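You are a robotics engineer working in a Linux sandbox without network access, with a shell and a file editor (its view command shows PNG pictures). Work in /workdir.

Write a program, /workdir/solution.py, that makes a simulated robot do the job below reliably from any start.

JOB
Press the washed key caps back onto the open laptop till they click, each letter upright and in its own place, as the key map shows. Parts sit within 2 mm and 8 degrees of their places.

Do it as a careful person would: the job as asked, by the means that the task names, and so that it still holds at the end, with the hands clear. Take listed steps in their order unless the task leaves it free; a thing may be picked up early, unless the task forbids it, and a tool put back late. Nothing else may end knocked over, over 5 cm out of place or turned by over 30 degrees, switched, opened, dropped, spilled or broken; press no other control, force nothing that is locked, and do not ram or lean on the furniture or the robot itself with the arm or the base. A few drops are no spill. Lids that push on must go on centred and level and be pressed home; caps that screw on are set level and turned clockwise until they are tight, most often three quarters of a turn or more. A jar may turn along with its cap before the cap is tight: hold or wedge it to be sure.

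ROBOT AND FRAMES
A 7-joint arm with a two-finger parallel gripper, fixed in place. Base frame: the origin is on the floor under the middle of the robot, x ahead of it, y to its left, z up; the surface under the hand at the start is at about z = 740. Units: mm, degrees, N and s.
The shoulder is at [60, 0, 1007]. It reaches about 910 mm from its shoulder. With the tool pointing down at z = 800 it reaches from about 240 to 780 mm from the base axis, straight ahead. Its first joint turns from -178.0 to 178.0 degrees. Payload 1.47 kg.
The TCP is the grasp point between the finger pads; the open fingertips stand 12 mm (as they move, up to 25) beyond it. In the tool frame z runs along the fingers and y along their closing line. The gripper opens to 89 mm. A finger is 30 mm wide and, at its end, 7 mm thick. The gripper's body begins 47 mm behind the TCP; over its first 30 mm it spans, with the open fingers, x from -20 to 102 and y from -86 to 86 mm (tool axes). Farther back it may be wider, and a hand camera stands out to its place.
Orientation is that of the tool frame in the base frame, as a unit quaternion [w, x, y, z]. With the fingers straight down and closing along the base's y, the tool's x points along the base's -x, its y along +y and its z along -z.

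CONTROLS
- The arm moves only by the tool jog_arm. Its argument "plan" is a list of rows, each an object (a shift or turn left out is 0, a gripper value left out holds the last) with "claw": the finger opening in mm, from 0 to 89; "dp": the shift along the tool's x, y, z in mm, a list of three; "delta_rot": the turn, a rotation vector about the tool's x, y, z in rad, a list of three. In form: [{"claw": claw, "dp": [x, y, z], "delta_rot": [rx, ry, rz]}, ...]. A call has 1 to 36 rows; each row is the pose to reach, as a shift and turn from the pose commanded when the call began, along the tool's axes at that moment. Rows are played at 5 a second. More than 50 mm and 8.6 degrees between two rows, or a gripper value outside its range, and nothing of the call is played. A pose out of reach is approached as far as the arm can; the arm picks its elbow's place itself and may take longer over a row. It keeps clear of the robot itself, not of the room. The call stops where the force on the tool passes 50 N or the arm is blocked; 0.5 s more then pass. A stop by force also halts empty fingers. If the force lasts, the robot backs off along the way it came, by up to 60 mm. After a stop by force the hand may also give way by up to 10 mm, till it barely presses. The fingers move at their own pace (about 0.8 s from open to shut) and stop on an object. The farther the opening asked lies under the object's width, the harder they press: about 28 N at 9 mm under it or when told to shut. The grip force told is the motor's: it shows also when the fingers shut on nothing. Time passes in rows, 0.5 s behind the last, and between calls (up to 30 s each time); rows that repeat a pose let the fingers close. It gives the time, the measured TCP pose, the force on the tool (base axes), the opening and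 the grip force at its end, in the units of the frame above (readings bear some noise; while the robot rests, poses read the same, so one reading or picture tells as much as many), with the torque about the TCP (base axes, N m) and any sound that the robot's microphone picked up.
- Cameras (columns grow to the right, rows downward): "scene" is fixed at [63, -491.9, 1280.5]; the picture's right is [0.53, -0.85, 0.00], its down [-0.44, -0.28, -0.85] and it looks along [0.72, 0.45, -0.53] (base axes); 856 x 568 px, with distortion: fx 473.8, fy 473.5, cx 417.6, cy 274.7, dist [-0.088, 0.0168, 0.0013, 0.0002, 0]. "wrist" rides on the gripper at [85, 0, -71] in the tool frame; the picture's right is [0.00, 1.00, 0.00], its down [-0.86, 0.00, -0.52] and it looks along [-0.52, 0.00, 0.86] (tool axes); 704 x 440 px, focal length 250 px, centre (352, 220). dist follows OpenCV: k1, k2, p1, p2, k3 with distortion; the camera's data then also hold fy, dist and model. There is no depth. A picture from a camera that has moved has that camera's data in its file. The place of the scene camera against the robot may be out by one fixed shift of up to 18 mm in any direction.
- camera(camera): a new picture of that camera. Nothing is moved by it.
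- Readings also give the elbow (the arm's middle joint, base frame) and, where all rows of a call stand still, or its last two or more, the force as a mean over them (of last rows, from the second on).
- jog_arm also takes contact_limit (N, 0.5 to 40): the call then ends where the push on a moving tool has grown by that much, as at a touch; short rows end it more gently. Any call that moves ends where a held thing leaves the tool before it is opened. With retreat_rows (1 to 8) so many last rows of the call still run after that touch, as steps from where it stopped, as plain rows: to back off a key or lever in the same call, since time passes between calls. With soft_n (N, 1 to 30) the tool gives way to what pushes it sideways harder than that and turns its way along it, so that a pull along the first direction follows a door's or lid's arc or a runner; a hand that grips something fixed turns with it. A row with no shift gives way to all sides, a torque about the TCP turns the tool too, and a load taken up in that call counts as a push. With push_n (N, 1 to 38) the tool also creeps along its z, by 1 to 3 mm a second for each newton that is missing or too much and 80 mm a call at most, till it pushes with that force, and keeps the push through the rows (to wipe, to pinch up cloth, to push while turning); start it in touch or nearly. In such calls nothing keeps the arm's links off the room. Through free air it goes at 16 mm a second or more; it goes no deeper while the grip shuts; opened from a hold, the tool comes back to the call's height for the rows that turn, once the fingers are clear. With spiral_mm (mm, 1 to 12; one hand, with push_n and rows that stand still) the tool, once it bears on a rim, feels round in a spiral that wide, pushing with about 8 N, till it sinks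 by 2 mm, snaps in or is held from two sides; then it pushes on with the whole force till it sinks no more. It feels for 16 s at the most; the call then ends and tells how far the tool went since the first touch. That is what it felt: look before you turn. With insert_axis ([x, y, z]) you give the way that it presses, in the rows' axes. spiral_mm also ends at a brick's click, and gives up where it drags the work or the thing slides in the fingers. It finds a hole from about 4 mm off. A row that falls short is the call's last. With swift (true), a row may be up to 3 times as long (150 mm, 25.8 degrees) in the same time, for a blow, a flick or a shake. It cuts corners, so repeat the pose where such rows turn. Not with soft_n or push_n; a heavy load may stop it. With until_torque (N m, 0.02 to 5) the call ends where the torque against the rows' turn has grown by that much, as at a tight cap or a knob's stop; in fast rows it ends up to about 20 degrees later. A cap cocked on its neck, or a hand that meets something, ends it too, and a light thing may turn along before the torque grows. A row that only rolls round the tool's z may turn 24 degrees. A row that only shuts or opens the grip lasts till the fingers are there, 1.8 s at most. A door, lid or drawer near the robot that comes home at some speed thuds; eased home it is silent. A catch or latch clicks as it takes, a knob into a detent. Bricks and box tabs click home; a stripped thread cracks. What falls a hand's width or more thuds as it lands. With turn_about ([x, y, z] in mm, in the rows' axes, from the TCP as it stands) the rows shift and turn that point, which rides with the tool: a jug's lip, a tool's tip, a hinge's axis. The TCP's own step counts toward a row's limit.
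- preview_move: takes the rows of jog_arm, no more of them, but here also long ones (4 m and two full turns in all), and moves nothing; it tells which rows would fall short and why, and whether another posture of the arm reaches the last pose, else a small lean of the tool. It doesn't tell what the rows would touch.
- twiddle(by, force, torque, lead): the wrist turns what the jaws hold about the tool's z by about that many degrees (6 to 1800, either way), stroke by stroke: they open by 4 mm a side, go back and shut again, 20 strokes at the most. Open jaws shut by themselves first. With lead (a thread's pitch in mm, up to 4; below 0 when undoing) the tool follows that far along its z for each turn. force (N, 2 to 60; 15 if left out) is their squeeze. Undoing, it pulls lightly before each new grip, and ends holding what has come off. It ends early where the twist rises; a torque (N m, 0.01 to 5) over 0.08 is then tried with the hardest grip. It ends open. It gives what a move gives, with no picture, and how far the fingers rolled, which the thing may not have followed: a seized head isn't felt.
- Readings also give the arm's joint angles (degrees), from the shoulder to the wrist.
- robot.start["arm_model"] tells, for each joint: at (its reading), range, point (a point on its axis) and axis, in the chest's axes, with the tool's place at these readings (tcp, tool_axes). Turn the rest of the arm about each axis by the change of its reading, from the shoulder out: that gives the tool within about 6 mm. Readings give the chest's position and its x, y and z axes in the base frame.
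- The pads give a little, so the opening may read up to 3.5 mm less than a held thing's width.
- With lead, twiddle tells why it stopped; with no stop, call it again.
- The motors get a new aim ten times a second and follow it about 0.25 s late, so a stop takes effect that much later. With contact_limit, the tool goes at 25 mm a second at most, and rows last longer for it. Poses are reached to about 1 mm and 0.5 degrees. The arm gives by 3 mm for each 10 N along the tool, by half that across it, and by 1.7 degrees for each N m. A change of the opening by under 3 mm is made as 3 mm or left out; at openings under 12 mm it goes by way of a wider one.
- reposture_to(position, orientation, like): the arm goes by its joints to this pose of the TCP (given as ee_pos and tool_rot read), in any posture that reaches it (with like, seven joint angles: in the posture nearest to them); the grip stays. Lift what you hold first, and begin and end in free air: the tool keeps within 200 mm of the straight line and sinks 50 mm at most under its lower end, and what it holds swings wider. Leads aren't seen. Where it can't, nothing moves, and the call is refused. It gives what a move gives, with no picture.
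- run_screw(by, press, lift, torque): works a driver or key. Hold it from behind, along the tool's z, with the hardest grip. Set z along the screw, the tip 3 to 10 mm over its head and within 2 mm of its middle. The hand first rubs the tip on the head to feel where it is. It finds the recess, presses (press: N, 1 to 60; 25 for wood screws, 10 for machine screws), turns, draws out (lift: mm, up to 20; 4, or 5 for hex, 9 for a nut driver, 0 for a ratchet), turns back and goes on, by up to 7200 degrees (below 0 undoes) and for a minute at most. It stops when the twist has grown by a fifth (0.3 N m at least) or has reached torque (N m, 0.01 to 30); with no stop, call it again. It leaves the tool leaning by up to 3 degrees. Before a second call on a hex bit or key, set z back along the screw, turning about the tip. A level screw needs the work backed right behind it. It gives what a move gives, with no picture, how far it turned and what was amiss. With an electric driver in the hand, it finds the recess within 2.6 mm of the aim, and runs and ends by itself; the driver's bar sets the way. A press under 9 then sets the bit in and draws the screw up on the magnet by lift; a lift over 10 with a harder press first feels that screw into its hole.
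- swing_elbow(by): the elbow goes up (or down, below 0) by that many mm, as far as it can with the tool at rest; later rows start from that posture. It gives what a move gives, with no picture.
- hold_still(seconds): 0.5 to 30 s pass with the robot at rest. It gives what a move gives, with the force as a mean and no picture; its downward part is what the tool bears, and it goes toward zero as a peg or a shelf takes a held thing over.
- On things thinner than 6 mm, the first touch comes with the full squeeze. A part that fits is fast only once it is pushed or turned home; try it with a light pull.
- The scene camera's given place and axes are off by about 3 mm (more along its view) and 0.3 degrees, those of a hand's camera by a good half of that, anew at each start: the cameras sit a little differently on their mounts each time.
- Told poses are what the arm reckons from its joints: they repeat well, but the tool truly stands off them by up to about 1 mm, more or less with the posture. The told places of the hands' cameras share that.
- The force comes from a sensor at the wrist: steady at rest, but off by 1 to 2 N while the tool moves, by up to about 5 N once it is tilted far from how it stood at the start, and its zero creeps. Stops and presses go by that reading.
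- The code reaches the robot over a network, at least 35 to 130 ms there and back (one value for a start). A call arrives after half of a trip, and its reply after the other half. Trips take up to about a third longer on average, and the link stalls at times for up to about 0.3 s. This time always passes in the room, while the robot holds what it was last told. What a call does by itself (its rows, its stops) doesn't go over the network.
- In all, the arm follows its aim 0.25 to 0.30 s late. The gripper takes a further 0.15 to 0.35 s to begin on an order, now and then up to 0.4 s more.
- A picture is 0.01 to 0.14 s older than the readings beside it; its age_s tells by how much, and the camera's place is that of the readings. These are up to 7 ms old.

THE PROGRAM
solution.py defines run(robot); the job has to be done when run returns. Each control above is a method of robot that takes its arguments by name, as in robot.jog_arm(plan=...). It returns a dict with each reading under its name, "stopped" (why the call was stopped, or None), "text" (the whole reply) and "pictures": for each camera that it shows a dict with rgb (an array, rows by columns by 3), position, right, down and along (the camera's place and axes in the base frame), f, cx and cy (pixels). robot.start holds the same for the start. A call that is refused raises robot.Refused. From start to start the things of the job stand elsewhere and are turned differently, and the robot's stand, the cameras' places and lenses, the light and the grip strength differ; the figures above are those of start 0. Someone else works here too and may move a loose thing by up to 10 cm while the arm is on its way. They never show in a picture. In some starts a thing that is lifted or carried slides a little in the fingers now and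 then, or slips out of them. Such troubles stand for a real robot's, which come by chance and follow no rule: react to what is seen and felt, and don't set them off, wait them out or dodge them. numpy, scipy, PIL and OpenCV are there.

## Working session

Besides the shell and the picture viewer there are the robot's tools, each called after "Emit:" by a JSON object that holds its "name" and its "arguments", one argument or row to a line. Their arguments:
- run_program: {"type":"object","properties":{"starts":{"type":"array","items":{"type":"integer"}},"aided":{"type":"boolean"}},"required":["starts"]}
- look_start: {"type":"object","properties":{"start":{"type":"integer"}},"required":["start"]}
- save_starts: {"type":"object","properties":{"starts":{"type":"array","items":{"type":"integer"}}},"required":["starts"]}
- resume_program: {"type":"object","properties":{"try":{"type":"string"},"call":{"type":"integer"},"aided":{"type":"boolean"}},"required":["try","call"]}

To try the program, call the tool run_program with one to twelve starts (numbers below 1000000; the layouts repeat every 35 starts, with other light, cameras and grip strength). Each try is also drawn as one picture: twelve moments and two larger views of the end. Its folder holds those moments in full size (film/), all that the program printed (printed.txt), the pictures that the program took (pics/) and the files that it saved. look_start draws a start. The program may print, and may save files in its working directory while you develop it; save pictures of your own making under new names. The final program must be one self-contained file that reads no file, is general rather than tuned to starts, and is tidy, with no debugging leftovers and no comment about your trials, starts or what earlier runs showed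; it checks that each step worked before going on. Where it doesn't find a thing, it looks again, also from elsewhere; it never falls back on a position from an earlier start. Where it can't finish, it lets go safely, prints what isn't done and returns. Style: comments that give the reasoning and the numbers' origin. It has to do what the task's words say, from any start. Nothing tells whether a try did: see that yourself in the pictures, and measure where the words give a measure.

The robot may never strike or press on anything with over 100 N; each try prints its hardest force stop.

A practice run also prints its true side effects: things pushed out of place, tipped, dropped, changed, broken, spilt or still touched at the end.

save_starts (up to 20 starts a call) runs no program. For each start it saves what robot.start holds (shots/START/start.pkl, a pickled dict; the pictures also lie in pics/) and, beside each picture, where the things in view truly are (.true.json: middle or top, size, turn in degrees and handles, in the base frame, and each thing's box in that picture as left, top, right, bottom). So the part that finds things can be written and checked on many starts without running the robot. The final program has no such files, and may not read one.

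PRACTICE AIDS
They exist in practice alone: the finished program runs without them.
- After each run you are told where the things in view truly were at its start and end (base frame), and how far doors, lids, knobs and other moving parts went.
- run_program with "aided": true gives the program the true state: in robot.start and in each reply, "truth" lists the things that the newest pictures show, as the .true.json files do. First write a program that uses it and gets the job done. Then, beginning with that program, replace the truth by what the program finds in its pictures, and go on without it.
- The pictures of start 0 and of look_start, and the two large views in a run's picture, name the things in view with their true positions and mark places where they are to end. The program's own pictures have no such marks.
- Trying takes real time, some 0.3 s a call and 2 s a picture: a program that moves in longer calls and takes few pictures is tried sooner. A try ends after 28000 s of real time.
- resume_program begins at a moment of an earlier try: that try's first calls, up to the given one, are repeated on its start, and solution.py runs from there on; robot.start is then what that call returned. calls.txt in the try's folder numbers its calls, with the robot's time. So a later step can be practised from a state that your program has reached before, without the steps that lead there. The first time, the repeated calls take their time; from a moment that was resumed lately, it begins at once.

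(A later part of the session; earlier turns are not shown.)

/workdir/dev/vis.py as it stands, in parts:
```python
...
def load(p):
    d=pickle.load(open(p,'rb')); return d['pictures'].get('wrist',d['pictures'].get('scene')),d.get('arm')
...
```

Emit:
{"name": "run_program", "arguments": {
  "starts": [1,2,3,24,4,5,6,7],
  "aided": true
}}

```text
start 1: the program ran to its end; ended at 492 s after 456 calls; force stops 0; side effects: none; picture: runs/011_start1/film.png
truly, at the start (base frame, mm): key cap middle [587.0, 15.0, 757.0], turned -96.0 degrees; key cap middle [543.0, -18.0, 757.0], turned -96.0 degrees; key cap middle [583.0, -23.0, 757.0], turned -96.0 degrees; key cap middle [658.0, -69.0, 757.0], turned -6.0 degrees; key cap middle [663.0, -32.0, 757.0], turned -96.0 degrees; key cap middle [706.0, 2.0, 757.0], turned -96.0 degrees; key cap middle [667.0, 6.0, 757.0], turned -96.0 degrees; key cap middle [579.0, -61.0, 757.0], turned -96.0 degrees; key cap middle [623.0, -27.0, 757.0], turned -6.0 degrees; key cap middle [627.0, 11.0, 757.0], turned -96.0 degrees; key cap middle [539.0, -56.0, 757.0], turned -96.0 degrees; key cap middle [702.0, -36.0, 757.0], turned 174.0 degrees; key cap middle [547.0, 19.0, 757.0], turned -6.0 degrees; key cap middle [619.0, -65.0, 757.0], turned 174.0 degrees; key cap middle [698.0, -74.0, 757.0], turned -96.0 degrees; white drying board middle [623.0, -27.0, 749.0], turned -96.0 degrees
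truly, at the end (base frame, mm): key cap middle [632.0, -175.0, 760.0], turned -92.0 degrees; key cap middle [632.0, -194.0, 760.0], turned -90.0 degrees; key cap middle [632.0, -213.0, 760.0], turned -88.0 degrees; key cap middle [632.0, -232.0, 760.0], turned -90.0 degrees; key cap middle [632.0, -251.0, 760.0], turned -90.0 degrees; key cap middle [613.0, -180.0, 760.0], turned -90.0 degrees; key cap middle [613.0, -199.0, 760.0], turned -91.0 degrees; key cap middle [613.0, -218.0, 760.0], turned -91.0 degrees; key cap middle [613.0, -237.0, 760.0], turned -90.0 degrees; key cap middle [613.0, -256.0, 760.0], turned -89.0 degrees; key cap middle [594.0, -190.0, 760.0], turned -90.0 degrees; key cap middle [594.0, -209.0, 760.0], turned -91.0 degrees; key cap middle [594.0, -228.0, 760.0], turned -90.0 degrees; key cap middle [594.0, -247.0, 760.0], turned -91.0 degrees; key cap middle [594.0, -266.0, 760.0], turned -91.0 degrees; open laptop middle [651.0, -275.0, 814.0], turned -90.0 degrees
                                                                                                                                                                                                                                                                                                                                                                                                                                                                                                                                                                                                                                                                                                                                                                                                                                                                                                                                                                                                                                                                                                                                                                                                                                                                                                                                                                                                                                         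                                                                                                                                                                                                                                                                                                                                                                                                                                                                                                                                                                                                                                                                                                                                                                                                                                                                                                                                                                                                                                                                                                             done: QWERTASDFGZXCVB 15 ['B: cap not found']

start 2: the program ran to its end; ended at 527 s after 474 calls; force stops 0; side effects: none; picture: runs/011_start2/film.png
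truly, at the start (base frame, mm): key cap middle [514.0, 80.0, 757.0], turned -76.0 degrees; key cap middle [484.0, 34.0, 757.0], turned -76.0 degrees; key cap middle [523.0, 43.0, 757.0], turned -76.0 degrees; key cap middle [610.0, 25.0, 757.0], turned 14.0 degrees; key cap middle [601.0, 62.0, 757.0], turned -76.0 degrees; key cap middle [631.0, 108.0, 757.0], turned -76.0 degrees; key cap middle [592.0, 99.0, 757.0], turned -76.0 degrees; key cap middle [532.0, 6.0, 757.0], turned -76.0 degrees; key cap middle [562.0, 53.0, 757.0], turned 14.0 degrees; key cap middle [553.0, 90.0, 757.0], turned -76.0 degrees; key cap middle [493.0, -3.0, 757.0], turned -76.0 degrees; key cap middle [640.0, 72.0, 757.0], turned -166.0 degrees; key cap middle [476.0, 71.0, 757.0], turned 14.0 degrees; key cap middle [571.0, 16.0, 757.0], turned -166.0 degrees; key cap middle [649.0, 35.0, 757.0], turned -76.0 degrees; white drying board middle [562.0, 53.0, 749.0], turned -76.0 degrees
truly, at the end (base frame, mm): key cap middle [632.0, -125.0, 760.0], turned -90.0 degrees; key cap middle [632.0, -144.0, 760.0], turned -89.0 degrees; key cap middle [632.0, -163.0, 760.0], turned -92.0 degrees; key cap middle [632.0, -182.0, 760.0], turned -89.0 degrees; key cap middle [632.0, -201.0, 760.0], turned -90.0 degrees; key cap middle [613.0, -130.0, 760.0], turned -89.0 degrees; key cap middle [613.0, -149.0, 760.0], turned -90.0 degrees; key cap middle [613.0, -168.0, 760.0], turned -90.0 degrees; key cap middle [613.0, -187.0, 760.0], turned -90.0 degrees; key cap middle [613.0, -206.0, 760.0], turned -90.0 degrees; key cap middle [594.0, -140.0, 760.0], turned -90.0 degrees; key cap middle [594.0, -159.0, 760.0], turned -90.0 degrees; key cap middle [594.0, -178.0, 760.0], turned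 -92.0 degrees; key cap middle [594.0, -197.0, 760.0], turned -87.0 degrees; key cap middle [594.0, -216.0, 760.0], turned -91.0 degrees; open laptop middle [651.0, -225.0, 814.0], turned -90.0 degrees
                                                                                                                                                                                                                                                                                                                                                                                                                                                                                                                                                                                                                                                                                                                                                                                                                                                                                                                                                                                                                                                                                                                                                                                                                                                                                                                                                                                                                                                                                                                                                                                                                                                                                                                                                                                                                                                                                                                                                                                                                                                                                                                                                                                                                                                                                      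                                                                                                                                                                                                                done: QWERTASDFGZXCVB 15 ['X: the cap is not where it was', 'X: the cap is not where it was']

start 3: the program ran to its end; ended at 470 s after 394 calls; force stops 0; side effects: none; picture: runs/011_start3/film.png
truly, at the start (base frame, mm): key cap middle [483.0, 31.0, 757.0], turned -92.0 degrees; key cap middle [441.0, -5.0, 757.0], turned -92.0 degrees; key cap middle [481.0, -7.0, 757.0], turned -92.0 degrees; key cap middle [559.0, -48.0, 757.0], turned -2.0 degrees; key cap middle [561.0, -10.0, 757.0], turned -92.0 degrees; key cap middle [603.0, 26.0, 757.0], turned -92.0 degrees; key cap middle [563.0, 28.0, 757.0], turned -92.0 degrees; key cap middle [479.0, -45.0, 757.0], turned -92.0 degrees; key cap middle [521.0, -8.0, 757.0], turned -2.0 degrees; key cap middle [523.0, 30.0, 757.0], turned -92.0 degrees; key cap middle [439.0, -43.0, 757.0], turned -92.0 degrees; key cap middle [601.0, -12.0, 757.0], turned 178.0 degrees; key cap middle [443.0, 33.0, 757.0], turned -2.0 degrees; key cap middle [519.0, -46.0, 757.0], turned 178.0 degrees; key cap middle [599.0, -50.0, 757.0], turned -92.0 degrees; white drying board middle [521.0, -8.0, 749.0], turned -92.0 degrees
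truly, at the end (base frame, mm): key cap middle [632.0, -175.0, 760.0], turned -90.0 degrees; key cap middle [632.0, -194.0, 760.0], turned -90.0 degrees; key cap middle [632.0, -213.0, 760.0], turned -91.0 degrees; key cap middle [632.0, -232.0, 760.0], turned -90.0 degrees; key cap middle [632.0, -251.0, 760.0], turned -90.0 degrees; key cap middle [613.0, -180.0, 760.0], turned -89.0 degrees; key cap middle [613.0, -199.0, 760.0], turned -90.0 degrees; key cap middle [613.0, -218.0, 760.0], turned -88.0 degrees; key cap middle [613.0, -237.0, 760.0], turned -91.0 degrees; key cap middle [613.0, -256.0, 760.0], turned -90.0 degrees; key cap middle [594.0, -190.0, 760.0], turned -89.0 degrees; key cap middle [594.0, -209.0, 760.0], turned -90.0 degrees; key cap middle [594.0, -228.0, 760.0], turned -90.0 degrees; key cap middle [594.0, -247.0, 760.0], turned -91.0 degrees; key cap middle [594.0, -266.0, 760.0], turned -91.0 degrees; open laptop middle [651.0, -275.0, 814.0], turned -90.0 degrees
                                                                                                                                                                                                                                                                                                                                                                                                                                                                                                                                                                                                                                                                                                                                                                                                                                                                                                                                                                                                                                                                                                                                                                                                                                                                                                                                                                                                                                         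                                                                                                                                                                                                                                                                                                                                                                                                                                                                                                                                                                                                                                                                                                                                                                                                                                                                                                                                                                                                                                                                                                                               done: QWERTASDFGZXCVB 15 []

start 24: the program ran to its end; ended at 1022 s after 1016 calls; force stops 0; side effects: none; picture: runs/011_start24/film.png
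truly, at the start (base frame, mm): key cap middle [706.0, -11.0, 757.0], turned -104.0 degrees; key cap middle [658.0, -38.0, 757.0], turned -104.0 degrees; key cap middle [697.0, -48.0, 757.0], turned -104.0 degrees; key cap middle [766.0, -104.0, 757.0], turned -14.0 degrees; key cap middle [774.0, -67.0, 757.0], turned -104.0 degrees; key cap middle [822.0, -39.0, 757.0], turned -104.0 degrees; key cap middle [783.0, -30.0, 757.0], turned -104.0 degrees; key cap middle [688.0, -85.0, 757.0], turned -104.0 degrees; key cap middle [736.0, -57.0, 757.0], turned -14.0 degrees; key cap middle [744.0, -20.0, 757.0], turned -104.0 degrees; key cap middle [649.0, -75.0, 757.0], turned -104.0 degrees; key cap middle [813.0, -76.0, 757.0], turned 166.0 degrees; key cap middle [667.0, -2.0, 757.0], turned -14.0 degrees; key cap middle [727.0, -94.0, 757.0], turned 166.0 degrees; key cap middle [804.0, -113.0, 757.0], turned -104.0 degrees; kit tray middle [655.0, 210.0, 757.0], turned -90.0 degrees
truly, at the end (base frame, mm): key cap middle [706.0, -11.0, 757.0], turned -104.0 degrees; key cap middle [658.0, -38.0, 757.0], turned -104.0 degrees; key cap middle [697.0, -48.0, 757.0], turned -104.0 degrees; key cap middle [766.0, -104.0, 757.0], turned -14.0 degrees; key cap middle [774.0, -67.0, 757.0], turned -104.0 degrees; key cap middle [822.0, -39.0, 757.0], turned -104.0 degrees; key cap middle [783.0, -30.0, 757.0], turned -104.0 degrees; key cap middle [688.0, -85.0, 757.0], turned -104.0 degrees; key cap middle [736.0, -57.0, 757.0], turned -14.0 degrees; key cap middle [744.0, -20.0, 757.0], turned -104.0 degrees; key cap middle [649.0, -75.0, 757.0], turned -104.0 degrees; key cap middle [813.0, -76.0, 757.0], turned 166.0 degrees; key cap middle [667.0, -2.0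, 757.0], turned -14.0 degrees; key cap middle [727.0, -94.0, 757.0], turned 166.0 degrees; key cap middle [804.0, -113.0, 757.0], turned -104.0 degrees; open laptop middle [701.0, -325.0, 814.0], turned -90.0 degrees
                                                                                                                                                                                                                                                                                                                                                                                                                                                                                                                                                                                                                                                                                                                                                                                                                                                                                                                                                                                                                                                                                                                                                                                                                                                                                                                                                                                                                                                                                                                                                                                                                                                      done: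  0 ['Q: cap not found', 'W: cap not found', 'E: cap not found', 'R: cap not found', 'T: cap not found', 'A: cap not found', 'S: cap not found', 'D: cap not found', 'F: cap not found', 'G: cap not found', 'Z: cap not found', 'X: cap not found', 'C: cap not found', 'V: cap not found', 'B: cap not found', 'Q: cap not found', 'W: cap not found', 'E: cap not found', 'R: cap not found', 'T: cap not found', 'A: cap not found', 'S: cap not found', 'D: cap not found', 'F: cap not found', 'G: cap not found', 'Z: cap not found', 'X: cap not found', 'C: cap not found', 'V: cap not found', 'B: cap not found', 'Q: cap not found', 'W: cap not found', 'E: cap not found', 'R: cap not found', 'T: cap not found', 'A: cap not found', 'S: cap not found', 'D: cap not found', 'F: cap not found', 'G: cap not found', 'Z: cap not found', 'X: cap not found', 'C: cap not found', 'V: cap not found', 'B: cap not found']

start 4: the program ran to its end; ended at 533 s after 526 calls; force stops 0; side effects: none; picture: runs/011_start4/film.png
truly, at the start (base frame, mm): key cap middle [552.0, 121.0, 757.0], turned -100.0 degrees; key cap middle [506.0, 91.0, 757.0], turned -100.0 degrees; key cap middle [545.0, 84.0, 757.0], turned -100.0 degrees; key cap middle [617.0, 32.0, 757.0], turned -10.0 degrees; key cap middle [624.0, 70.0, 757.0], turned -100.0 degrees; key cap middle [670.0, 100.0, 757.0], turned -100.0 degrees; key cap middle [631.0, 107.0, 757.0], turned -100.0 degrees; key cap middle [539.0, 46.0, 757.0], turned -100.0 degrees; key cap middle [585.0, 77.0, 757.0], turned -10.0 degrees; key cap middle [591.0, 114.0, 757.0], turned -100.0 degrees; key cap middle [499.0, 53.0, 757.0], turned -100.0 degrees; key cap middle [663.0, 63.0, 757.0], turned 170.0 degrees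; key cap middle [512.0, 128.0, 757.0], turned -10.0 degrees; key cap middle [578.0, 39.0, 757.0], turned 170.0 degrees; key cap middle [657.0, 25.0, 757.0], turned -100.0 degrees; kit tray middle [555.0, 310.0, 757.0], turned -90.0 degrees
truly, at the end (base frame, mm): key cap middle [582.0, -125.0, 760.0], turned -90.0 degrees; key cap middle [582.0, -144.0, 760.0], turned -90.0 degrees; key cap middle [582.0, -163.0, 760.0], turned -90.0 degrees; key cap middle [582.0, -182.0, 760.0], turned -90.0 degrees; key cap middle [582.0, -201.0, 760.0], turned -90.0 degrees; key cap middle [670.0, 100.0, 757.0], turned -100.0 degrees; key cap middle [563.0, -149.0, 760.0], turned -90.0 degrees; key cap middle [563.0, -168.0, 760.0], turned -90.0 degrees; key cap middle [563.0, -187.0, 760.0], turned -90.0 degrees; key cap middle [563.0, -206.0, 760.0], turned -89.0 degrees; key cap middle [544.0, -140.0, 760.0], turned -89.0 degrees; key cap middle [663.0, 63.0, 757.0], turned 170.0 degrees; key cap middle [544.0, -178.0, 760.0], turned -91.0 degrees; key cap middle [544.0, -197.0, 760.0], turned -91.0 degrees; key cap middle [657.0, 25.0, 757.0], turned -100.0 degrees; open laptop middle [601.0, -225.0, 814.0], turned -90.0 degrees
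                                                                                                                                                                                                                                                                                                                                                                                                                                                                                                                                                                                                                                                                                                                                                                                                                                                                                                                                                                                                                                                                                                                                                                                                                                                                                                                                                                                                                                                                                                                                                                                                                                                                                                                                                                                                                                                                                                                                                                                                                                                                                                                                                                                                                                                                                                                                                                                         done: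 QWERTSDFGZCV 12 ['A: cap not found', 'X: cap not found', 'B: cap not found', 'A: cap not found', 'X: cap not found', 'B: cap not found', 'A: cap not found', 'X: cap not found', 'B: cap not found']

start 5: the program ran to its end; ended at 464 s after 393 calls; force stops 0; side effects: none; picture: runs/011_start5/film.png
truly, at the start (base frame, mm): key cap middle [479.0, 97.0, 757.0], turned -82.0 degrees; key cap middle [445.0, 54.0, 757.0], turned -82.0 degrees; key cap middle [485.0, 60.0, 757.0], turned -82.0 degrees; key cap middle [569.0, 33.0, 757.0], turned 8.0 degrees; key cap middle [564.0, 71.0, 757.0], turned -82.0 degrees; key cap middle [598.0, 114.0, 757.0], turned -82.0 degrees; key cap middle [559.0, 109.0, 757.0], turned -82.0 degrees; key cap middle [490.0, 22.0, 757.0], turned -82.0 degrees; key cap middle [524.0, 65.0, 757.0], turned 8.0 degrees; key cap middle [519.0, 103.0, 757.0], turned -82.0 degrees; key cap middle [450.0, 16.0, 757.0], turned -82.0 degrees; key cap middle [603.0, 77.0, 757.0], turned -172.0 degrees; key cap middle [440.0, 92.0, 757.0], turned 8.0 degrees; key cap middle [530.0, 28.0, 757.0], turned -172.0 degrees; key cap middle [609.0, 39.0, 757.0], turned -82.0 degrees; white drying board middle [524.0, 65.0, 749.0], turned -82.0 degrees
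truly, at the end (base frame, mm): key cap middle [632.0, -125.0, 760.0], turned -89.0 degrees; key cap middle [632.0, -144.0, 760.0], turned -90.0 degrees; key cap middle [632.0, -163.0, 760.0], turned -89.0 degrees; key cap middle [632.0, -182.0, 760.0], turned -91.0 degrees; key cap middle [632.0, -201.0, 760.0], turned -91.0 degrees; key cap middle [613.0, -130.0, 760.0], turned -90.0 degrees; key cap middle [613.0, -149.0, 760.0], turned -90.0 degrees; key cap middle [613.0, -168.0, 760.0], turned -88.0 degrees; key cap middle [613.0, -187.0, 760.0], turned -91.0 degrees; key cap middle [613.0, -206.0, 760.0], turned -91.0 degrees; key cap middle [594.0, -140.0, 760.0], turned -90.0 degrees; key cap middle [594.0, -159.0, 760.0], turned -90.0 degrees; key cap middle [594.0, -178.0, 760.0], turned -91.0 degrees; key cap middle [594.0, -197.0, 760.0], turned -91.0 degrees; key cap middle [594.0, -216.0, 760.0], turned -89.0 degrees; open laptop middle [651.0, -225.0, 814.0], turned -90.0 degrees
                                                                                                                                                                                                                                                                                                                                                                                                                                                                                                                                                                                                                                                                                                                                                                                                                                                                                                                                                                                                                                                                                                                                                                                                                                                                                                                                                                                                                                         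                                                                                                                                                                                                                                                                                                                                                                                                                                                                                                                                                                                                                                                                                                                                                                                                                                                                                                                                                                                                                                                                                                                               done: QWERTASDFGZXCVB 15 []

start 6: the program crashed; ended at 16 s after 14 calls; force stops 0; side effects: none; picture: runs/011_start6/film.png
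truly, at the start (base frame, mm): key cap middle [647.0, 74.0, 757.0], turned -98.0 degrees; key cap middle [602.0, 42.0, 757.0], turned -98.0 degrees; key cap middle [642.0, 37.0, 757.0], turned -98.0 degrees; key cap middle [716.0, -12.0, 757.0], turned -8.0 degrees; key cap middle [721.0, 26.0, 757.0], turned -98.0 degrees; key cap middle [766.0, 58.0, 757.0], turned -98.0 degrees; key cap middle [726.0, 64.0, 757.0], turned -98.0 degrees; key cap middle [637.0, -1.0, 757.0], turned -98.0 degrees; key cap middle [681.0, 31.0, 757.0], turned -8.0 degrees; key cap middle [687.0, 69.0, 757.0], turned -98.0 degrees; key cap middle [597.0, 5.0, 757.0], turned -98.0 degrees; key cap middle [761.0, 21.0, 757.0], turned 172.0 degrees; key cap middle [607.0, 80.0, 757.0], turned -8.0 degrees; key cap middle [676.0, -6.0, 757.0], turned 172.0 degrees; key cap middle [756.0, -17.0, 757.0], turned -98.0 degrees; white drying board middle [681.0, 31.0, 749.0], turned -98.0 degrees
truly, at the end (base frame, mm): key cap middle [647.0, 74.0, 757.0], turned -98.0 degrees; key cap middle [602.0, 42.0, 757.0], turned -98.0 degrees; key cap middle [642.0, 37.0, 757.0], turned -98.0 degrees; key cap middle [716.0, -12.0, 757.0], turned -8.0 degrees; key cap middle [721.0, 26.0, 757.0], turned -98.0 degrees; key cap middle [766.0, 58.0, 757.0], turned -98.0 degrees; key cap middle [726.0, 64.0, 757.0], turned -98.0 degrees; key cap middle [637.0, -1.0, 757.0], turned -98.0 degrees; key cap middle [681.0, 31.0, 757.0], turned -8.0 degrees; key cap middle [687.0, 69.0, 757.0], turned -98.0 degrees; key cap middle [597.0, 5.0, 757.0], turned -98.0 degrees; key cap middle [761.0, 21.0, 757.0], turned 172.0 degrees; key cap middle [607.0, 80.0, 757.0], turned -8.0 degrees; key cap middle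 [676.0, -6.0, 757.0], turned 172.0 degrees; key cap middle [756.0, -17.0, 757.0], turned -98.0 degrees; open laptop middle [801.0, -225.0, 814.0], turned -90.0 degrees
DBG keyboard 0.6633365154266357 Frame(origin=array([ 760.23211983, -166.49213648,  761.        ]), yaw=np.float64(0.14038454523134747))
DBG look 1 6
DBG crosses 15
DBG fit [ 7.83199e+02 -1.23545e+02  7.59592e+02  2.31000e-01  0.00000e+00
 -0.00000e+00 -0.00000e+00 -0.00000e+00 -1.00000e-03 -0.00000e+00] [-0.  0.  0.] 0.39
DBG look 2 10
DBG look 3 15
DBG elbow [-23.9, 47.2, 13.5, 75.4, -11.6, 58.8, -8.7] [293.0, -89.9, 1168.9] [-0.1  0.4 -0.4]
Traceback (most recent call last):
  File "solution.py", line 756, in run
    Job(robot).run()
    ~~~~~~~~~~~~~~^^
  File "solution.py", line 739, in run
    self.calibrate()
    ~~~~~~~~~~~~~~^^
  File "solution.py", line 566, in calibrate
    self.go_to_any([(0, pose_for([0, 0, TIP], over, yaw, 0.0))], opening=89.0, claw=89.0)
    ~~~~~~~~~~~~~~^^^^^^^^^^^^^^^^^^^^^^^^^^^^^^^^^^^^^^^^^^^^^^^^^^^^^^^^^^^^^^^^^^^^^^^
  File "solution.py", line 495, in go_to_any
    raise Trouble("no posture reaches the place")
<run_path>.Trouble: no posture reaches the place

start 7: the program ran to its end; ended at 1220 s after 1158 calls; force stops 0; side effects: none; picture: runs/011_start7/film.png
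truly, at the start (base frame, mm): key cap middle [679.0, 35.0, 757.0], turned -92.0 degrees; key cap middle [638.0, -2.0, 757.0], turned -92.0 degrees; key cap middle [678.0, -3.0, 757.0], turned -92.0 degrees; key cap middle [756.0, -44.0, 757.0], turned -2.0 degrees; key cap middle [758.0, -6.0, 757.0], turned -92.0 degrees; key cap middle [799.0, 30.0, 757.0], turned -92.0 degrees; key cap middle [759.0, 32.0, 757.0], turned -92.0 degrees; key cap middle [676.0, -41.0, 757.0], turned -92.0 degrees; key cap middle [718.0, -5.0, 757.0], turned -2.0 degrees; key cap middle [719.0, 33.0, 757.0], turned -92.0 degrees; key cap middle [636.0, -40.0, 757.0], turned -92.0 degrees; key cap middle [797.0, -8.0, 757.0], turned 178.0 degrees; key cap middle [639.0, 36.0, 757.0], turned -2.0 degrees; key cap middle [716.0, -43.0, 757.0], turned 178.0 degrees; key cap middle [796.0, -45.0, 757.0], turned -92.0 degrees
truly, at the end (base frame, mm): key cap middle [679.0, 35.0, 757.0], turned -92.0 degrees; key cap middle [638.0, -2.0, 757.0], turned -92.0 degrees; key cap middle [678.0, -3.0, 757.0], turned -92.0 degrees; key cap middle [756.0, -44.0, 757.0], turned -2.0 degrees; key cap middle [758.0, -6.0, 757.0], turned -92.0 degrees; key cap middle [799.0, 30.0, 757.0], turned -92.0 degrees; key cap middle [759.0, 32.0, 757.0], turned -92.0 degrees; key cap middle [676.0, -41.0, 757.0], turned -92.0 degrees; key cap middle [718.0, -5.0, 757.0], turned -2.0 degrees; key cap middle [719.0, 33.0, 757.0], turned -92.0 degrees; key cap middle [636.0, -40.0, 757.0], turned -92.0 degrees; key cap middle [797.0, -8.0, 757.0], turned 178.0 degrees; key cap middle [639.0, 36.0, 757.0], turned -2.0 degrees; key cap middle [716.0, -43.0, 757.0], turned 178.0 degrees; key cap middle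 [796.0, -45.0, 757.0], turned -92.0 degrees; open laptop middle [651.0, -275.0, 814.0], turned -90.0 degrees
                                                                                                                                                                                                                                                                                                                                                                                                                                                                                                                                                                                                                                                                                                                                                                                                                                                                                                                                                                                                                                                                                                                                                                                                                                                                                                                                                                                                                                                                                                                                                                                                                                                      done:  0 ['Q: cap not found', 'W: cap not found', 'E: cap not found', 'R: cap not found', 'T: cap not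 found', 'A: cap not found', 'S: cap not found', 'D: cap not found', 'F: cap not found', 'G: cap not found', 'Z: cap not found', 'X: cap not found', 'C: cap not found', 'V: cap not found', 'B: cap not found', 'Q: cap not found', 'W: cap not found', 'E: cap not found', 'R: cap not found', 'T: cap not found', 'A: cap not found', 'S: cap not found', 'D: cap not found', 'F: cap not found', 'G: cap not found', 'Z: cap not found', 'X: cap not found', 'C: cap not found', 'V: cap not found', 'B: cap not found', 'Q: cap not found', 'W: cap not found', 'E: cap not found', 'R: cap not found', 'T: cap not found', 'A: cap not found', 'S: cap not found', 'D: cap not found', 'F: cap not found', 'G: cap not found', 'Z: cap not found', 'X: cap not found', 'C: cap not found', 'V: cap not found', 'B: cap not found']
```

```bash
cd /workdir; for s in 24 7 4 1; do echo == $s; grep -E "board|look|DBG cap" runs/011_start$s/printed.txt | head -14 | cut -c1-150; done; grep -B3 -A2 "not where" runs/011_start2/printed.txt | cut -c1-200|head -20; python3 - <<'E'
import pickle,cv2,numpy as np
ims=[]
for s,i in ((24,5),(7,5),(4,5),(4,8),(4,9),(1,8)):
    p,r,m=pickle.load(open(f'runs/011_start{s}/v{i}.pkl','rb')); im=p['rgb'][...,::-1].copy(); cv2.putText(im,f'{s}:{i}',(5,20),0,0.7,(0,255,255),2); ims.append(im)
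cv2.imwrite('out/show.png',np.vstack([np.hstack(ims[i:i+2]) for i in range(0,len(ims),2)]))
E
```

```text
== 24
DBG keyboard 0.6086263656616211 Frame(origin=array([ 660.77660554, -265.1870825 ,  761.        ]), yaw=np.float64(0.43408408720339237))
DBG look 1 8
DBG look 2 11
DBG look 3 15
DBG look 4 20
DBG look 5 31
DBG board 0.689927875995636 Frame(origin=array([ 376.47067681, -139.48208644,  760.2       ]), yaw=np.float64(16.072694359356863))
DBG look 6 34
DBG look 7 36
DBG look 8 41
DBG look 9 43
DBG look 10 52
DBG board 0.6918940544128418 Frame(origin=array([ 376.59267348, -139.75027575,  760.2       ]), yaw=np.float64(16.251838298098495))
DBG look 11 55
== 7
DBG keyboard 0.6168203949928284 Frame(origin=array([ 608.67697071, -218.46660394,  761.        ]), yaw=np.float64(0.28641674605864065))
DBG look 1 7
DBG look 2 11
DBG look 3 16
DBG look 4 21
DBG look 5 32
DBG board 0.6048066020011902 Frame(origin=array([353.86146833,  88.08358213, 760.4       ]), yaw=np.float64(-14.272249665999459))
DBG look 6 36
DBG look 7 39
DBG look 8 45
DBG look 9 47
DBG look 10 56
DBG board 0.610943078994751 Frame(origin=array([360.86338332,  86.27679033, 760.4       ]), yaw=np.float64(-14.152821472661383))
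DBG look 11 61
== 4
DBG keyboard 0.6307343244552612 Frame(origin=array([ 560.40294542, -166.90182882,  761.        ]), yaw=np.float64(0.10898183024374286))
DBG look 1 6
DBG look 2 8
DBG look 3 15
DBG look 4 20
DBG look 5 30
DBG board 0.64584881067276 Frame(origin=array([546.83405914,  82.89157716, 760.3       ]), yaw=np.float64(-10.266242946860709))
DBG look 6 32
DBG look 7 35
DBG cap W 0.984 [505.4  91.  760.3] -10.0
DBG cap C 0.984 [512.  128.6 760.3] 78.0
DBG cap Z 0.976 [498.5  53.4 760.3] -8.4
DBG cap Q 0.982 [551.6 121.5 760.3] -12.9
DBG cap D 0.97 [538.1  46.3 760.3] -9.1
== 1
DBG keyboard 0.6330431699752808 Frame(origin=array([ 610.8224835 , -218.26665527,  761.        ]), yaw=np.float64(-0.7121372174832015))
DBG look 1 7
DBG look 2 11
DBG look 3 15
DBG look 4 19
DBG look 5 31
DBG board 0.72553551197052 Frame(origin=array([620.81979265, -26.49834506, 760.6       ]), yaw=np.float64(-6.738515079305557))
DBG look 6 34
DBG look 7 36
DBG cap W 0.967 [543.5 -17.8 760.6] -5.3
DBG cap Z 0.972 [538.9 -55.5 760.6] -5.7
DBG cap E 0.969 [583.3 -22.4 760.6] -3.9
DBG cap D 0.98 [578.8 -60.1 760.6] -9.0
DBG cap F 0.967 [623.2 -26.8 760.6] 84.8
DBG grasp X -167 -90 0.0 [ 0.78 44.79 -6.45] [   0.74   42.61 -106.53]
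DBG look 48 367
DBG hover 0.777 [-0.06 -0.31  0.  ] -0.3 [7.7, 34.0, -0.6, 99.9, 0.7, 45.9, -6.7]
X: the cap is not where it was
DBG look 49 372
DBG board 0.8386135697364807 Frame(origin=array([563.00241727,  52.23495957, 760.7       ]), yaw=np.float64(13.18966144329792))
--
DBG grasp X -167 -90 0.0 [ 0.78 44.8  -6.13] [   0.74   42.61 -106.53]
DBG look 63 477
DBG hover 0.796 [-0.25 -0.42  0.  ] -0.5 [5.7, 34.1, 1.8, 99.7, -1.7, 46.3, -4.8]
X: the cap is not where it was
DBG look 64 482
DBG board 0.8442124128341675 Frame(origin=array([564.08835633,  52.18786261, 760.7       ]), yaw=np.float64(13.278144601284815))
--
DBG seated V 0.945 [-0.2  -0.33  0.  ] 2.3
DBG marks 15 [-0.36 -0.65  0.  ] [0.21 0.19 0.  ]
DBG seated B 0.927 [-0.38 -0.17  0.  ] -0.7
                                                                                                                                                                                                        
```

View /workdir/out/show.png

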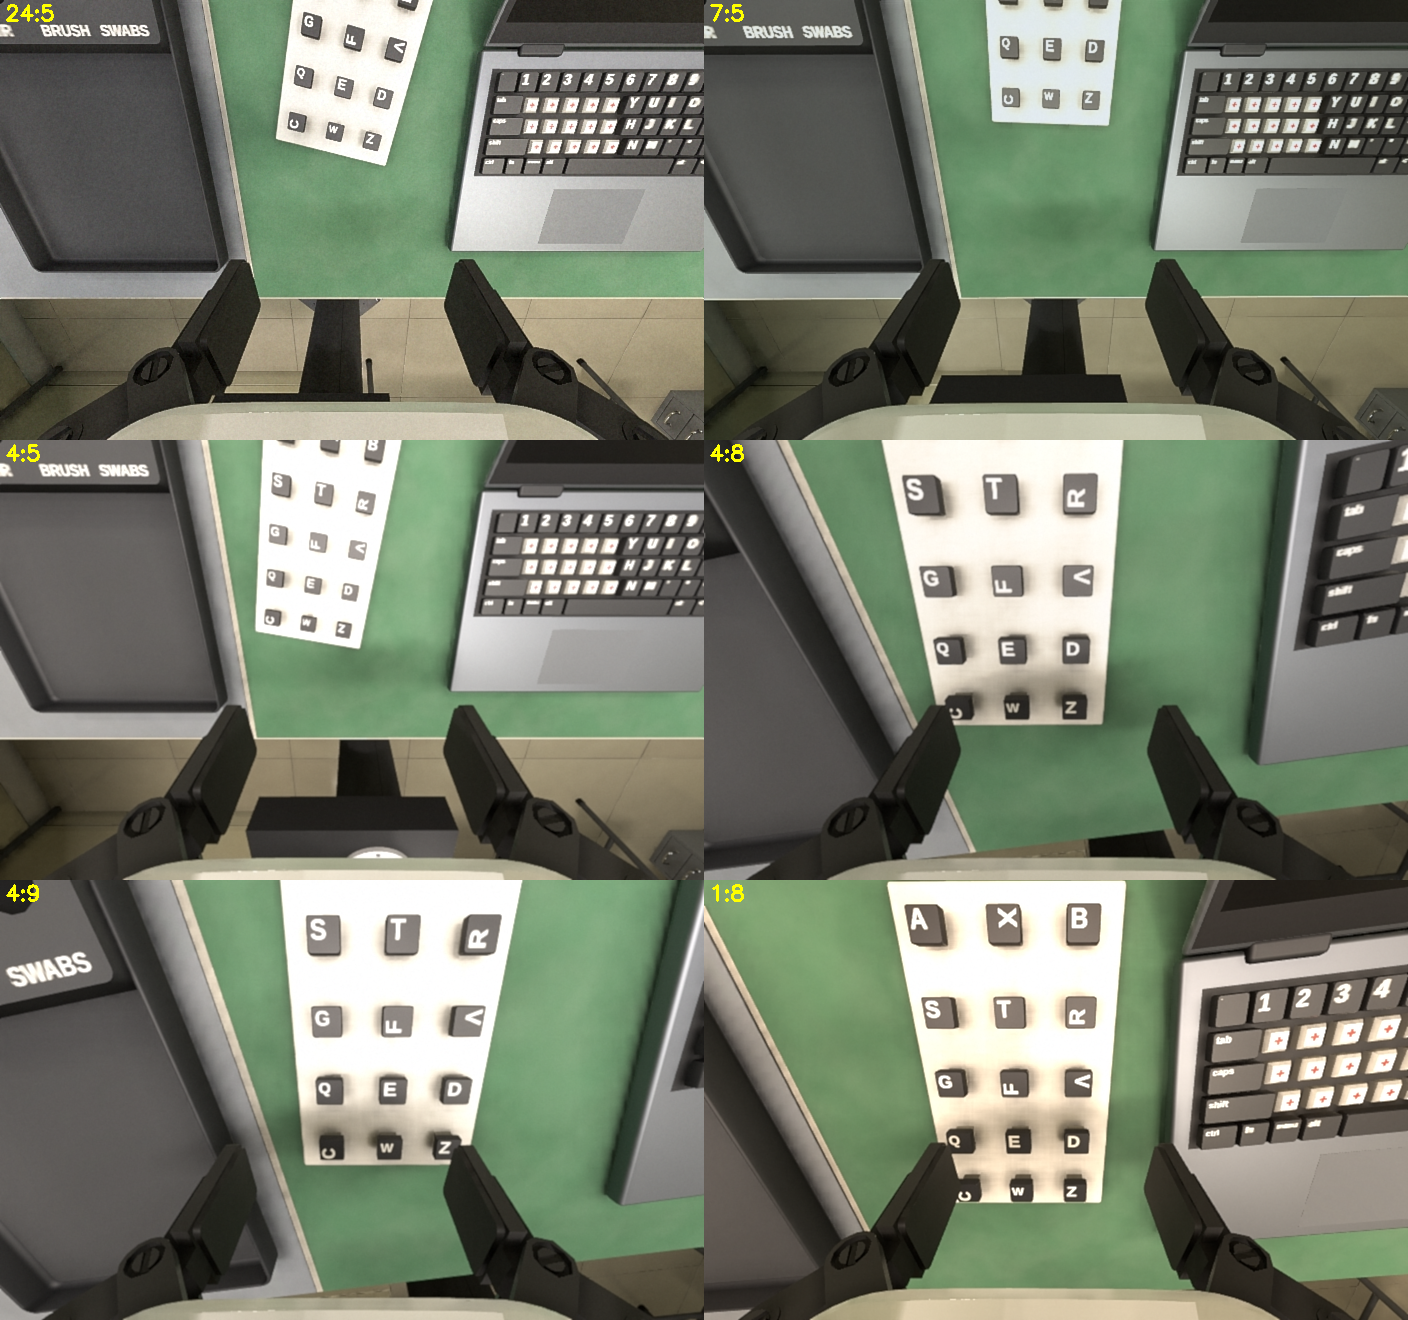

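```bash
cd /workdir; for s in 1 2 3 4 5; do echo == $s; grep -E "held|DBG set|seated|press" runs/011_start$s/printed.txt | python3 -c "
import sys,re
L=[l for l in sys.stdin]
for i,l in enumerate(L):
    if 'held' in l:
        f=lambda s:re.sub(r'\s+',' ',s)
        print(f(l[9:l.rindex('[')]),'|',f(L[i+1][8:L[i+1].rindex('[')]),'|',f(L[i+2][11:]),'|',f(L[i+3][10:L[i+3].rindex('[')]))
"; done
```

```text
== 1
0.908 [-0.19 -0.32 0. ] 6.0 16.3  | False [0.16 0.24 0.1 ]  | Q 0.956 [0.05 0.41 0. ] -1.3  | 9.0 1 [ 0.5 -0.49 0.75] 
0.929 [-1.09 -0.74 0. ] 0.4 16.3  | False [0.67 0.02 0.2 ]  | W 0.945 [-0.68 0.73 0. ] -2.0  | 9.0 1 [0.65 0.11 0.95] 
0.906 [-0.15 -0.54 0. ] 5.1 16.3  | False [-0.01 0.01 0.2 ]  | E 0.952 [-0.05 0.16 0. ] 4.8  | 9.0 1 [ 0.7 -0.49 0.95] 
0.983 [-0.35 -0.32 0. ] 0.1 16.3  | False [ 0.48 -0.13 0.2 ]  | R 0.972 [0.58 0.1 0. ] 2.2  | 9.0 1 [-0.03 -0.02 0.95] 
0.975 [-0.77 0. 0. ] -2.2 16.3  | False [ 0.37 -0.03 0.5 ]  | T 0.982 [-0.28 0.21 0. ] -0.1  | 9.0 1 [ 0.22 -0.12 0.85] 
0.984 [-0.42 -0.11 0. ] 0.2 16.3  | False [-0.32 -0.2 -0. ]  | A 0.99 [-0.06 -0.3 0. ] 0.5  | 9.0 1 [ 0.24 -0.61 0.95] 
0.987 [-0.65 -0.35 0. ] 0.2 16.3  | False [ 0.93 -0.67 -0.2 ]  | S 0.984 [-0.12 0.38 0. ] -0.3  | 9.0 1 [0.19 0.19 0.95] 
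0.979 [-0.61 -0.3 0. ] -0.5 16.3  | False [-0.19 0.19 0.2 ]  | D 0.98 [-0.19 0.67 0. ] -2.6  | 9.0 1 [ 0.34 -0.41 0.85] 
0.921 [ 0.03 -0.38 0. ] 0.8 16.3  | False [ 0.35 -0.42 0.5 ]  | F 0.968 [ 0.36 -0.25 0. ] 2.2  | 9.0 1 [-0.34 0.15 0.95] 
0.97 [-0.13 -0.3 0. ] 1.4 16.3  | False [ 0.33 -0.01 0.2 ]  | G 0.986 [ 0.07 -0.04 0. ] -1.1  | 9.0 1 [ 0.83 -0.21 0.85] 
0.985 [ 0.03 -0.24 0. ] -1.0 16.3  | False [ 0.16 0.72 -0.7 ]  | Z 0.97 [-0.01 0.22 0. ] 2.0  | 9.0 1 [ 0.17 -0.46 1.05] 
0.935 [ 0.15 -0.07 0. ] 0.3 16.3  | False [-0.17 -0.85 0.6 ]  | X 0.957 [ 0.04 -0.25 0. ] -1.3  | 9.0 1 [ 0.68 -0.03 0.95] 
0.949 [-0.21 -0.41 0. ] -3.7 16.3  | False [0.22 0.13 0.7 ]  | C 0.985 [0.13 0.04 0. ] -0.5  | 9.0 1 [ 0.76 -0.06 0.85] 
0.932 [-0.54 -0.09 0. ] -1.0 16.3  | False [-0.14 -0.22 0.5 ]  | V 0.958 [-0.67 0.01 0. ] -2.7  | 9.0 1 [ 0.58 -0.43 1.05] 
0.93 [-0.72 -0.41 0. ] 1.2 16.3  | False [0.41 0.23 0.1 ]  | B 0.956 [-0.92 -0. 0. ] -2.7  | 9.0 1 [0.62 0.77 0.75] 
== 2
0.891 [-0.02 -0.31 0. ] 0.6 16.5  | False [ 0.06 0.48 -0.1 ]  | Q 0.912 [0.32 0.49 0. ] 1.7  | 9.0 0 [1.13 0.23 1.25] 
0.866 [-0.25 -0.4 0. ] 0.5 16.5  | False [ 0.43 -0.38 -0.6 ]  | W 0.892 [-0.32 0.84 0. ] -0.6  | 9.0 1 [ 0.44 -0.17 0.85] 
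0.904 [-0.25 -0.28 0. ] 1.2 16.5  | False [-0.04 0.37 -0.2 ]  | E 0.927 [0.07 0.54 0. ] -2.5  | 9.0 1 [-0.24 -0.17 1.15] 
0.909 [ 0.7 -0.1 0. ] -0.8 16.5  | False [0.32 0.52 0.3 ]  | R 0.947 [0.23 0.04 0. ] 1.3  | 9.0 1 [ 0.42 -0.71 1.15] 
0.934 [ 0.37 -0.04 0. ] -0.2 16.5  | False [-0.22 0.33 -0.5 ]  | T 0.959 [ 0.09 -0.03 0. ] -0.5  | 9.0 1 [ 0.64 -0.11 1.05] 
0.931 [-0.35 -0.02 0. ] 0.1 16.5  | False [ 0.1 -0.36 0.1 ]  | A 0.937 [-0.17 0.22 0. ] 0.8  | 9.0 1 [-0.12 -0.98 0.95] 
0.924 [-0.37 -0.35 0. ] 2.8 16.5  | False [-0. -0.71 0.8 ]  | S 0.955 [0.33 0.1 0. ] 2.9  | 9.0 1 [ 0.19 -0.48 1.05] 
0.921 [-0.4 0.32 0. ] -2.2 16.5  | False [-0.08 0.21 -0.2 ]  | D 0.959 [-0.11 0.3 0. ] -0.8  | 9.0 1 [ 0.71 -0.28 0.95] 
0.903 [ 0.44 -0.36 0. ] -0.9 16.5  | False [ 0.39 -0.38 0.3 ]  | F 0.943 [0.22 0.35 0. ] 0.4  | 9.0 1 [ 0.22 -0.78 1.15] 
0.905 [-0.07 -0.01 0. ] -2.1 16.5  | False [ 0.22 -0.32 -0.1 ]  | G 0.943 [-0.01 0.63 0. ] -3.2  | 9.0 1 [ 0.04 -0.18 0.85] 
0.915 [ 0.52 -0.04 0. ] -0.6 16.5  | False [-0.46 0.08 -0. ]  | Z 0.958 [-0.3 0.59 0. ] 0.4  | 9.0 1 [ 0.48 -0.09 0.95] 
0.89 [ 0.43 -0.42 0. ] -1.1 16.5  | False [-0.08 -0.4 0.3 ]  | C 0.94 [ 0.36 -0.02 0. ] -4.0  | 9.0 1 [0.22 0.01 0.95] 
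0.886 [-0.72 0.17 0. ] -0.3 16.5  | False [-0.2 -0.41 -0.4 ]  | V 0.917 [-0.62 -0.25 0. ] 1.6  | 9.0 1 [ 0.39 -0.05 0.95] 
0.891 [-0.26 -0.03 0. ] 0.4 16.5  | False [-0.1 0.8 -0.6]  | B 0.918 [-0.65 0.11 0. ] -2.5  | 9.0 1 [ 0. -0.15 1.05] 
0.891 [-0.86 -0.01 0. ] -0.9 16.5  | False [ 0.54 0.58 -0.8 ]  | X 0.906 [ 0.05 -0.65 0. ] 0.1  | 9.0 1 [ 0.81 -0.2 0.75] 
== 3
0.934 [-0.91 -0.28 0. ] -1.9 16.5  | False [ 0.47 -0.04 0.2 ]  | Q 0.955 [-0.32 0.37 0. ] 0.1  | 9.0 1 [ 1. -0. 0.85] 
0.917 [-0.71 -0.31 0. ] -0.7 16.5  | False [ 0.18 -0.14 -0.7 ]  | W 0.945 [-0.36 0.6 0. ] -0.4  | 9.0 1 [ 0.79 -0.1 0.85] 
0.929 [-0.6 -0.15 0. ] -0.1 16.5  | False [-0.78 0.15 0.1 ]  | E 0.954 [-0.11 0.4 0. ] 0.0  | 9.0 1 [0.67 0. 0.95] 
0.978 [-0.72 0.13 0. ] 0.3 16.5  | False [-0.24 -0.24 0.3 ]  | R 0.977 [0.29 0.41 0. ] 2.1  | 9.0 1 [ 0.41 -0.56 0.85] 
0.974 [0.48 0.02 0. ] -0.1 16.5  | False [-0.14 0.06 -0.5 ]  | T 0.978 [-0.02 -0.12 0. ] -0.6  | 9.0 1 [-0.01 -0.05 0.75] 
0.985 [0.08 0.44 0. ] 0.3 16.5  | False [ 0.13 -0.45 -0. ]  | A 0.979 [-0.1 -0.14 0. ] 1.7  | 9.0 1 [0.26 0.31 0.85] 
0.97 [-0.21 0.22 0. ] 0.8 16.5  | False [ 0.33 -0.36 0.4 ]  | S 0.986 [0. 0.02 0. ] 0.6  | 9.0 1 [ 0.64 -0.29 0.65] 
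0.971 [-0.39 0.44 0. ] 0.9 16.5  | False [-0.28 0.11 0.2 ]  | D 0.978 [-0.04 0.46 0. ] 2.6  | 9.0 1 [ 1.12 -0.09 1.05] 
0.925 [-0.13 0.06 0. ] 4.1 16.5  | False [ 0.33 -0.18 -0.4 ]  | F 0.966 [ 0.37 -0.25 0. ] 2.4  | 9.0 1 [-0.55 -0.25 0.95] 
0.977 [ 0.65 -0.13 0. ] 2.5 16.5  | False [-0.04 0.19 0.4 ]  | G 0.986 [ 0.27 -0.04 0. ] 0.6  | 9.0 1 [-0.11 -0.29 1.05] 
0.985 [0.05 0.6 0. ] -0.8 16.5  | False [-0.12 0.27 -0.1 ]  | Z 0.979 [-0.46 0.66 0. ] 1.0  | 9.0 1 [ 0.95 -0.77 0.75] 
0.94 [0.25 0.4 0. ] -0.4 16.5  | False [-0.27 0.81 -0.7 ]  | X 0.955 [-0.05 -0.28 0. ] 0.8  | 9.0 1 [ 0.67 -0.31 0.85] 
0.965 [-1. -0.48 0. ] -2.1 16.5  | False [ 0.26 0.12 -0.1 ]  | C 0.987 [0.59 0.34 0. ] 0.5  | 9.0 1 [ 0.11 -0.27 0.75] 
0.941 [0.46 0.38 0. ] -0.1 16.5  | False [-0.08 -0.08 0.3 ]  | V 0.955 [-0.45 -0.28 0. ] -1.9  | 9.0 1 [ 0.83 -0.41 0.65] 
0.953 [-0.72 0.04 0. ] -0.2 16.5  | False [-0.02 -0.01 1. ]  | B 0.956 [-0.61 -0.04 0. ] -1.3  | 9.0 1 [ 0.12 -0.51 0.75] 
== 4
0.952 [-0.45 -0.38 0. ] -2.3 16.3  | False [0.73 0.6 0.1 ]  | Q 0.963 [0.02 0.57 0. ] -0.8  | 9.0 1 [0.3 0.5 0.95] 
0.949 [-0.84 -0.4 0. ] 0.6 16.3  | False [ 0.62 -0.28 0.6 ]  | W 0.959 [-0.23 0.39 0. ] -2.3  | 9.0 1 [-0.18 0.3 0.95] 
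0.895 [ 1.62 -0.2 0. ] 6.0 16.3  | False [0.65 0.44 0.1 ]  | E 0.968 [0.24 0.26 0. ] 3.3  | 9.0 1 [ 0.44 -0.1 0.85] 
0.964 [-0.75 0.1 0. ] 0.1 16.3  | False [ 0.27 0.08 -0.1 ]  | R 0.986 [0.07 0.55 0. ] -0.6  | 9.0 1 [ 0.41 -0.84 0.75] 
0.961 [0.17 0.28 0. ] -0.5 16.3  | False [ 0.3 0.14 -0.1 ]  | T 0.976 [ 0.33 -0.17 0. ] -1.0  | 9.0 1 [0.43 1.06 0.95] 
0.913 [-0.31 0.02 0. ] 1.3 16.3  | False [0.51 0.4 0.7 ]  | S 0.972 [-0.4 -0.04 0. ] 0.5  | 9.0 1 [ 1.03 -0.47 1.05] 
0.93 [-1.33 -0.6 0. ] -8.0 16.3  | False [-0.55 -0.18 0.7 ]  | D 0.969 [-0.3 0.65 0. ] 0.1  | 9.0 1 [-0.15 0.03 1.05] 
0.98 [-0.41 0.04 0. ] 0.4 16.3  | False [-0.26 -0.32 -0. ]  | F 0.984 [0.38 0.33 0. ] -0.4  | 9.0 1 [ 0.52 -0.81 1.05] 
0.972 [1.63 0.36 0. ] 0.5 16.3  | False [ 0.14 -0.03 0.4 ]  | G 0.982 [ 0.02 -0.15 0. ] 0.1  | 9.0 1 [ 0.44 -0.71 0.85] 
0.974 [-0.74 0.59 0. ] -2.1 16.3  | False [-0.03 -0.07 0.3 ]  | Z 0.98 [-0.27 0.38 0. ] 0.5  | 9.0 1 [-0.24 0.17 0.85] 
0.954 [-0.25 -0.28 0. ] 1.9 16.3  | False [ 0.2 -0.45 -0. ]  | C 0.985 [0.57 0.37 0. ] 0.0  | 9.0 1 [-0.1 -0.73 0.85] 
0.953 [1.56 0.22 0. ] 0.3 16.3  | False [0.24 0.22 0.1 ]  | V 0.975 [-0.27 -0.37 0. ] -0.8  | 9.0 1 [ 0.28 -0.19 1.05] 
== 5
0.923 [-0.34 0.1 0. ] 3.9 16.5  | False [-0.49 -0.08 -0.1 ]  | Q 0.962 [0. 0.29 0. ] 0.3  | 9.0 1 [ 0.29 -0.44 0.45] 
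0.864 [-0.18 -0.35 0. ] 1.6 16.5  | False [ 0.1 -0.84 0.4 ]  | W 0.951 [-0.08 0.72 0. ] -0.6  | 9.0 1 [ 0.28 -0.54 0.65] 
0.932 [0.01 0.03 0. ] 3.5 16.5  | False [ 0.18 0.24 -0.4 ]  | E 0.957 [-0.4 0.1 0. ] 3.4  | 9.0 1 [ 0.47 -0.44 0.45] 
0.945 [-0.2 -0.06 0. ] 0.2 16.5  | False [ 0.44 0.12 -0.5 ]  | R 0.966 [0.15 0.08 0. ] 0.2  | 9.0 1 [0.48 0.05 0.55] 
0.958 [-0.12 0.13 0. ] 0.9 16.5  | False [ 0.09 -0.14 0.3 ]  | T 0.981 [-0.32 0.26 0. ] -1.1  | 9.0 1 [ 0.37 -0.75 0.55] 
0.953 [-0.46 -0.08 0. ] 1.2 16.5  | False [0.34 0.25 0.3 ]  | A 0.978 [-0.34 0.09 0. ] 0.6  | 9.0 1 [ 0.73 -0.08 0.55] 
0.96 [ 0.4 -0.04 0. ] 3.2 16.5  | False [-0.09 -0.13 0.2 ]  | S 0.973 [-0.23 -0.13 0. ] 0.1  | 9.0 1 [0.32 0.41 0.55] 
0.954 [-0.33 -0.28 0. ] 2.6 16.5  | False [-0.51 -0.03 0.3 ]  | D 0.985 [-0.06 0.29 0. ] 2.7  | 9.0 1 [ 0.41 -0.79 0.55] 
0.96 [-0.3 -0.28 0. ] 0.1 16.5  | False [-0.06 -0.66 0.1 ]  | F 0.971 [0.29 0.16 0. ] -1.3  | 9.0 1 [ 0. -0.29 0.65] 
0.95 [0.34 0.06 0. ] 0.9 16.5  | False [ 0.09 0.2 -0. ]  | G 0.977 [0.01 0.1 0. ] 0.1  | 9.0 1 [ 0.69 -0.19 0.65] 
0.958 [0.18 0.27 0. ] -0.3 16.5  | False [ 0.06 0.07 -0.5 ]  | Z 0.976 [-0.59 0.54 0. ] 0.0  | 9.0 1 [ 0.37 -0.28 0.35] 
0.939 [0.38 0.24 0. ] -0.2 16.5  | False [ 0. -0.25 -0. ]  | X 0.955 [ 0.18 -0.25 0. ] 0.4  | 9.0 1 [ 0.55 -0.77 0.35] 
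0.925 [-0.33 -0.34 0. ] -2.1 16.5  | False [-0.02 -0.44 0.4 ]  | C 0.968 [ 0.34 -0.07 0. ] -1.3  | 9.0 1 [0.25 0.42 0.45] 
0.92 [-0.2 0.21 0. ] -0.5 16.5  | False [ 0.26 0.14 -0. ]  | V 0.948 [ 0.08 -0.11 0. ] -1.6  | 9.0 1 [ 0.43 -0.17 0.55] 
0.924 [-0.62 -0.14 0. ] 1.2 16.5  | False [ 0.16 0.19 -0.2 ]  | B 0.95 [-0.61 -0.1 0. ] 0.2  | 9.0 1 [ 0.62 -0.67 0.55] 
```

```bash
cd /workdir; cat > dev/held.py <<'E'
import sys; sys.path.insert(0,'dev')
import pickle,glob,numpy as np
from scipy.spatial.transform import Rotation
run=sys.argv[1]
for i in range(1,400):
    try: p,r,m=pickle.load(open(f'runs/{run}/v{i}.pkl','rb'))
    except FileNotFoundError: break
    if not 14<r['width']<19 or not r.get('truth'): continue
    w,x,y,z=r['tool_rot']; A=Rotation.from_quat([x,y,z,w]).as_matrix()
    for t in r['truth']:
        c=t.get('middle')
        if c is None: continue
        l=(np.array(c)-r['ee_pos'])@A
        if np.linalg.norm(l-[0,0,22])<11: print(i,l.round(1),{k:v for k,v in t.items() if k not in('box',)})
E
python3 dev/held.py 011_start4
```

```text
(no output)
```

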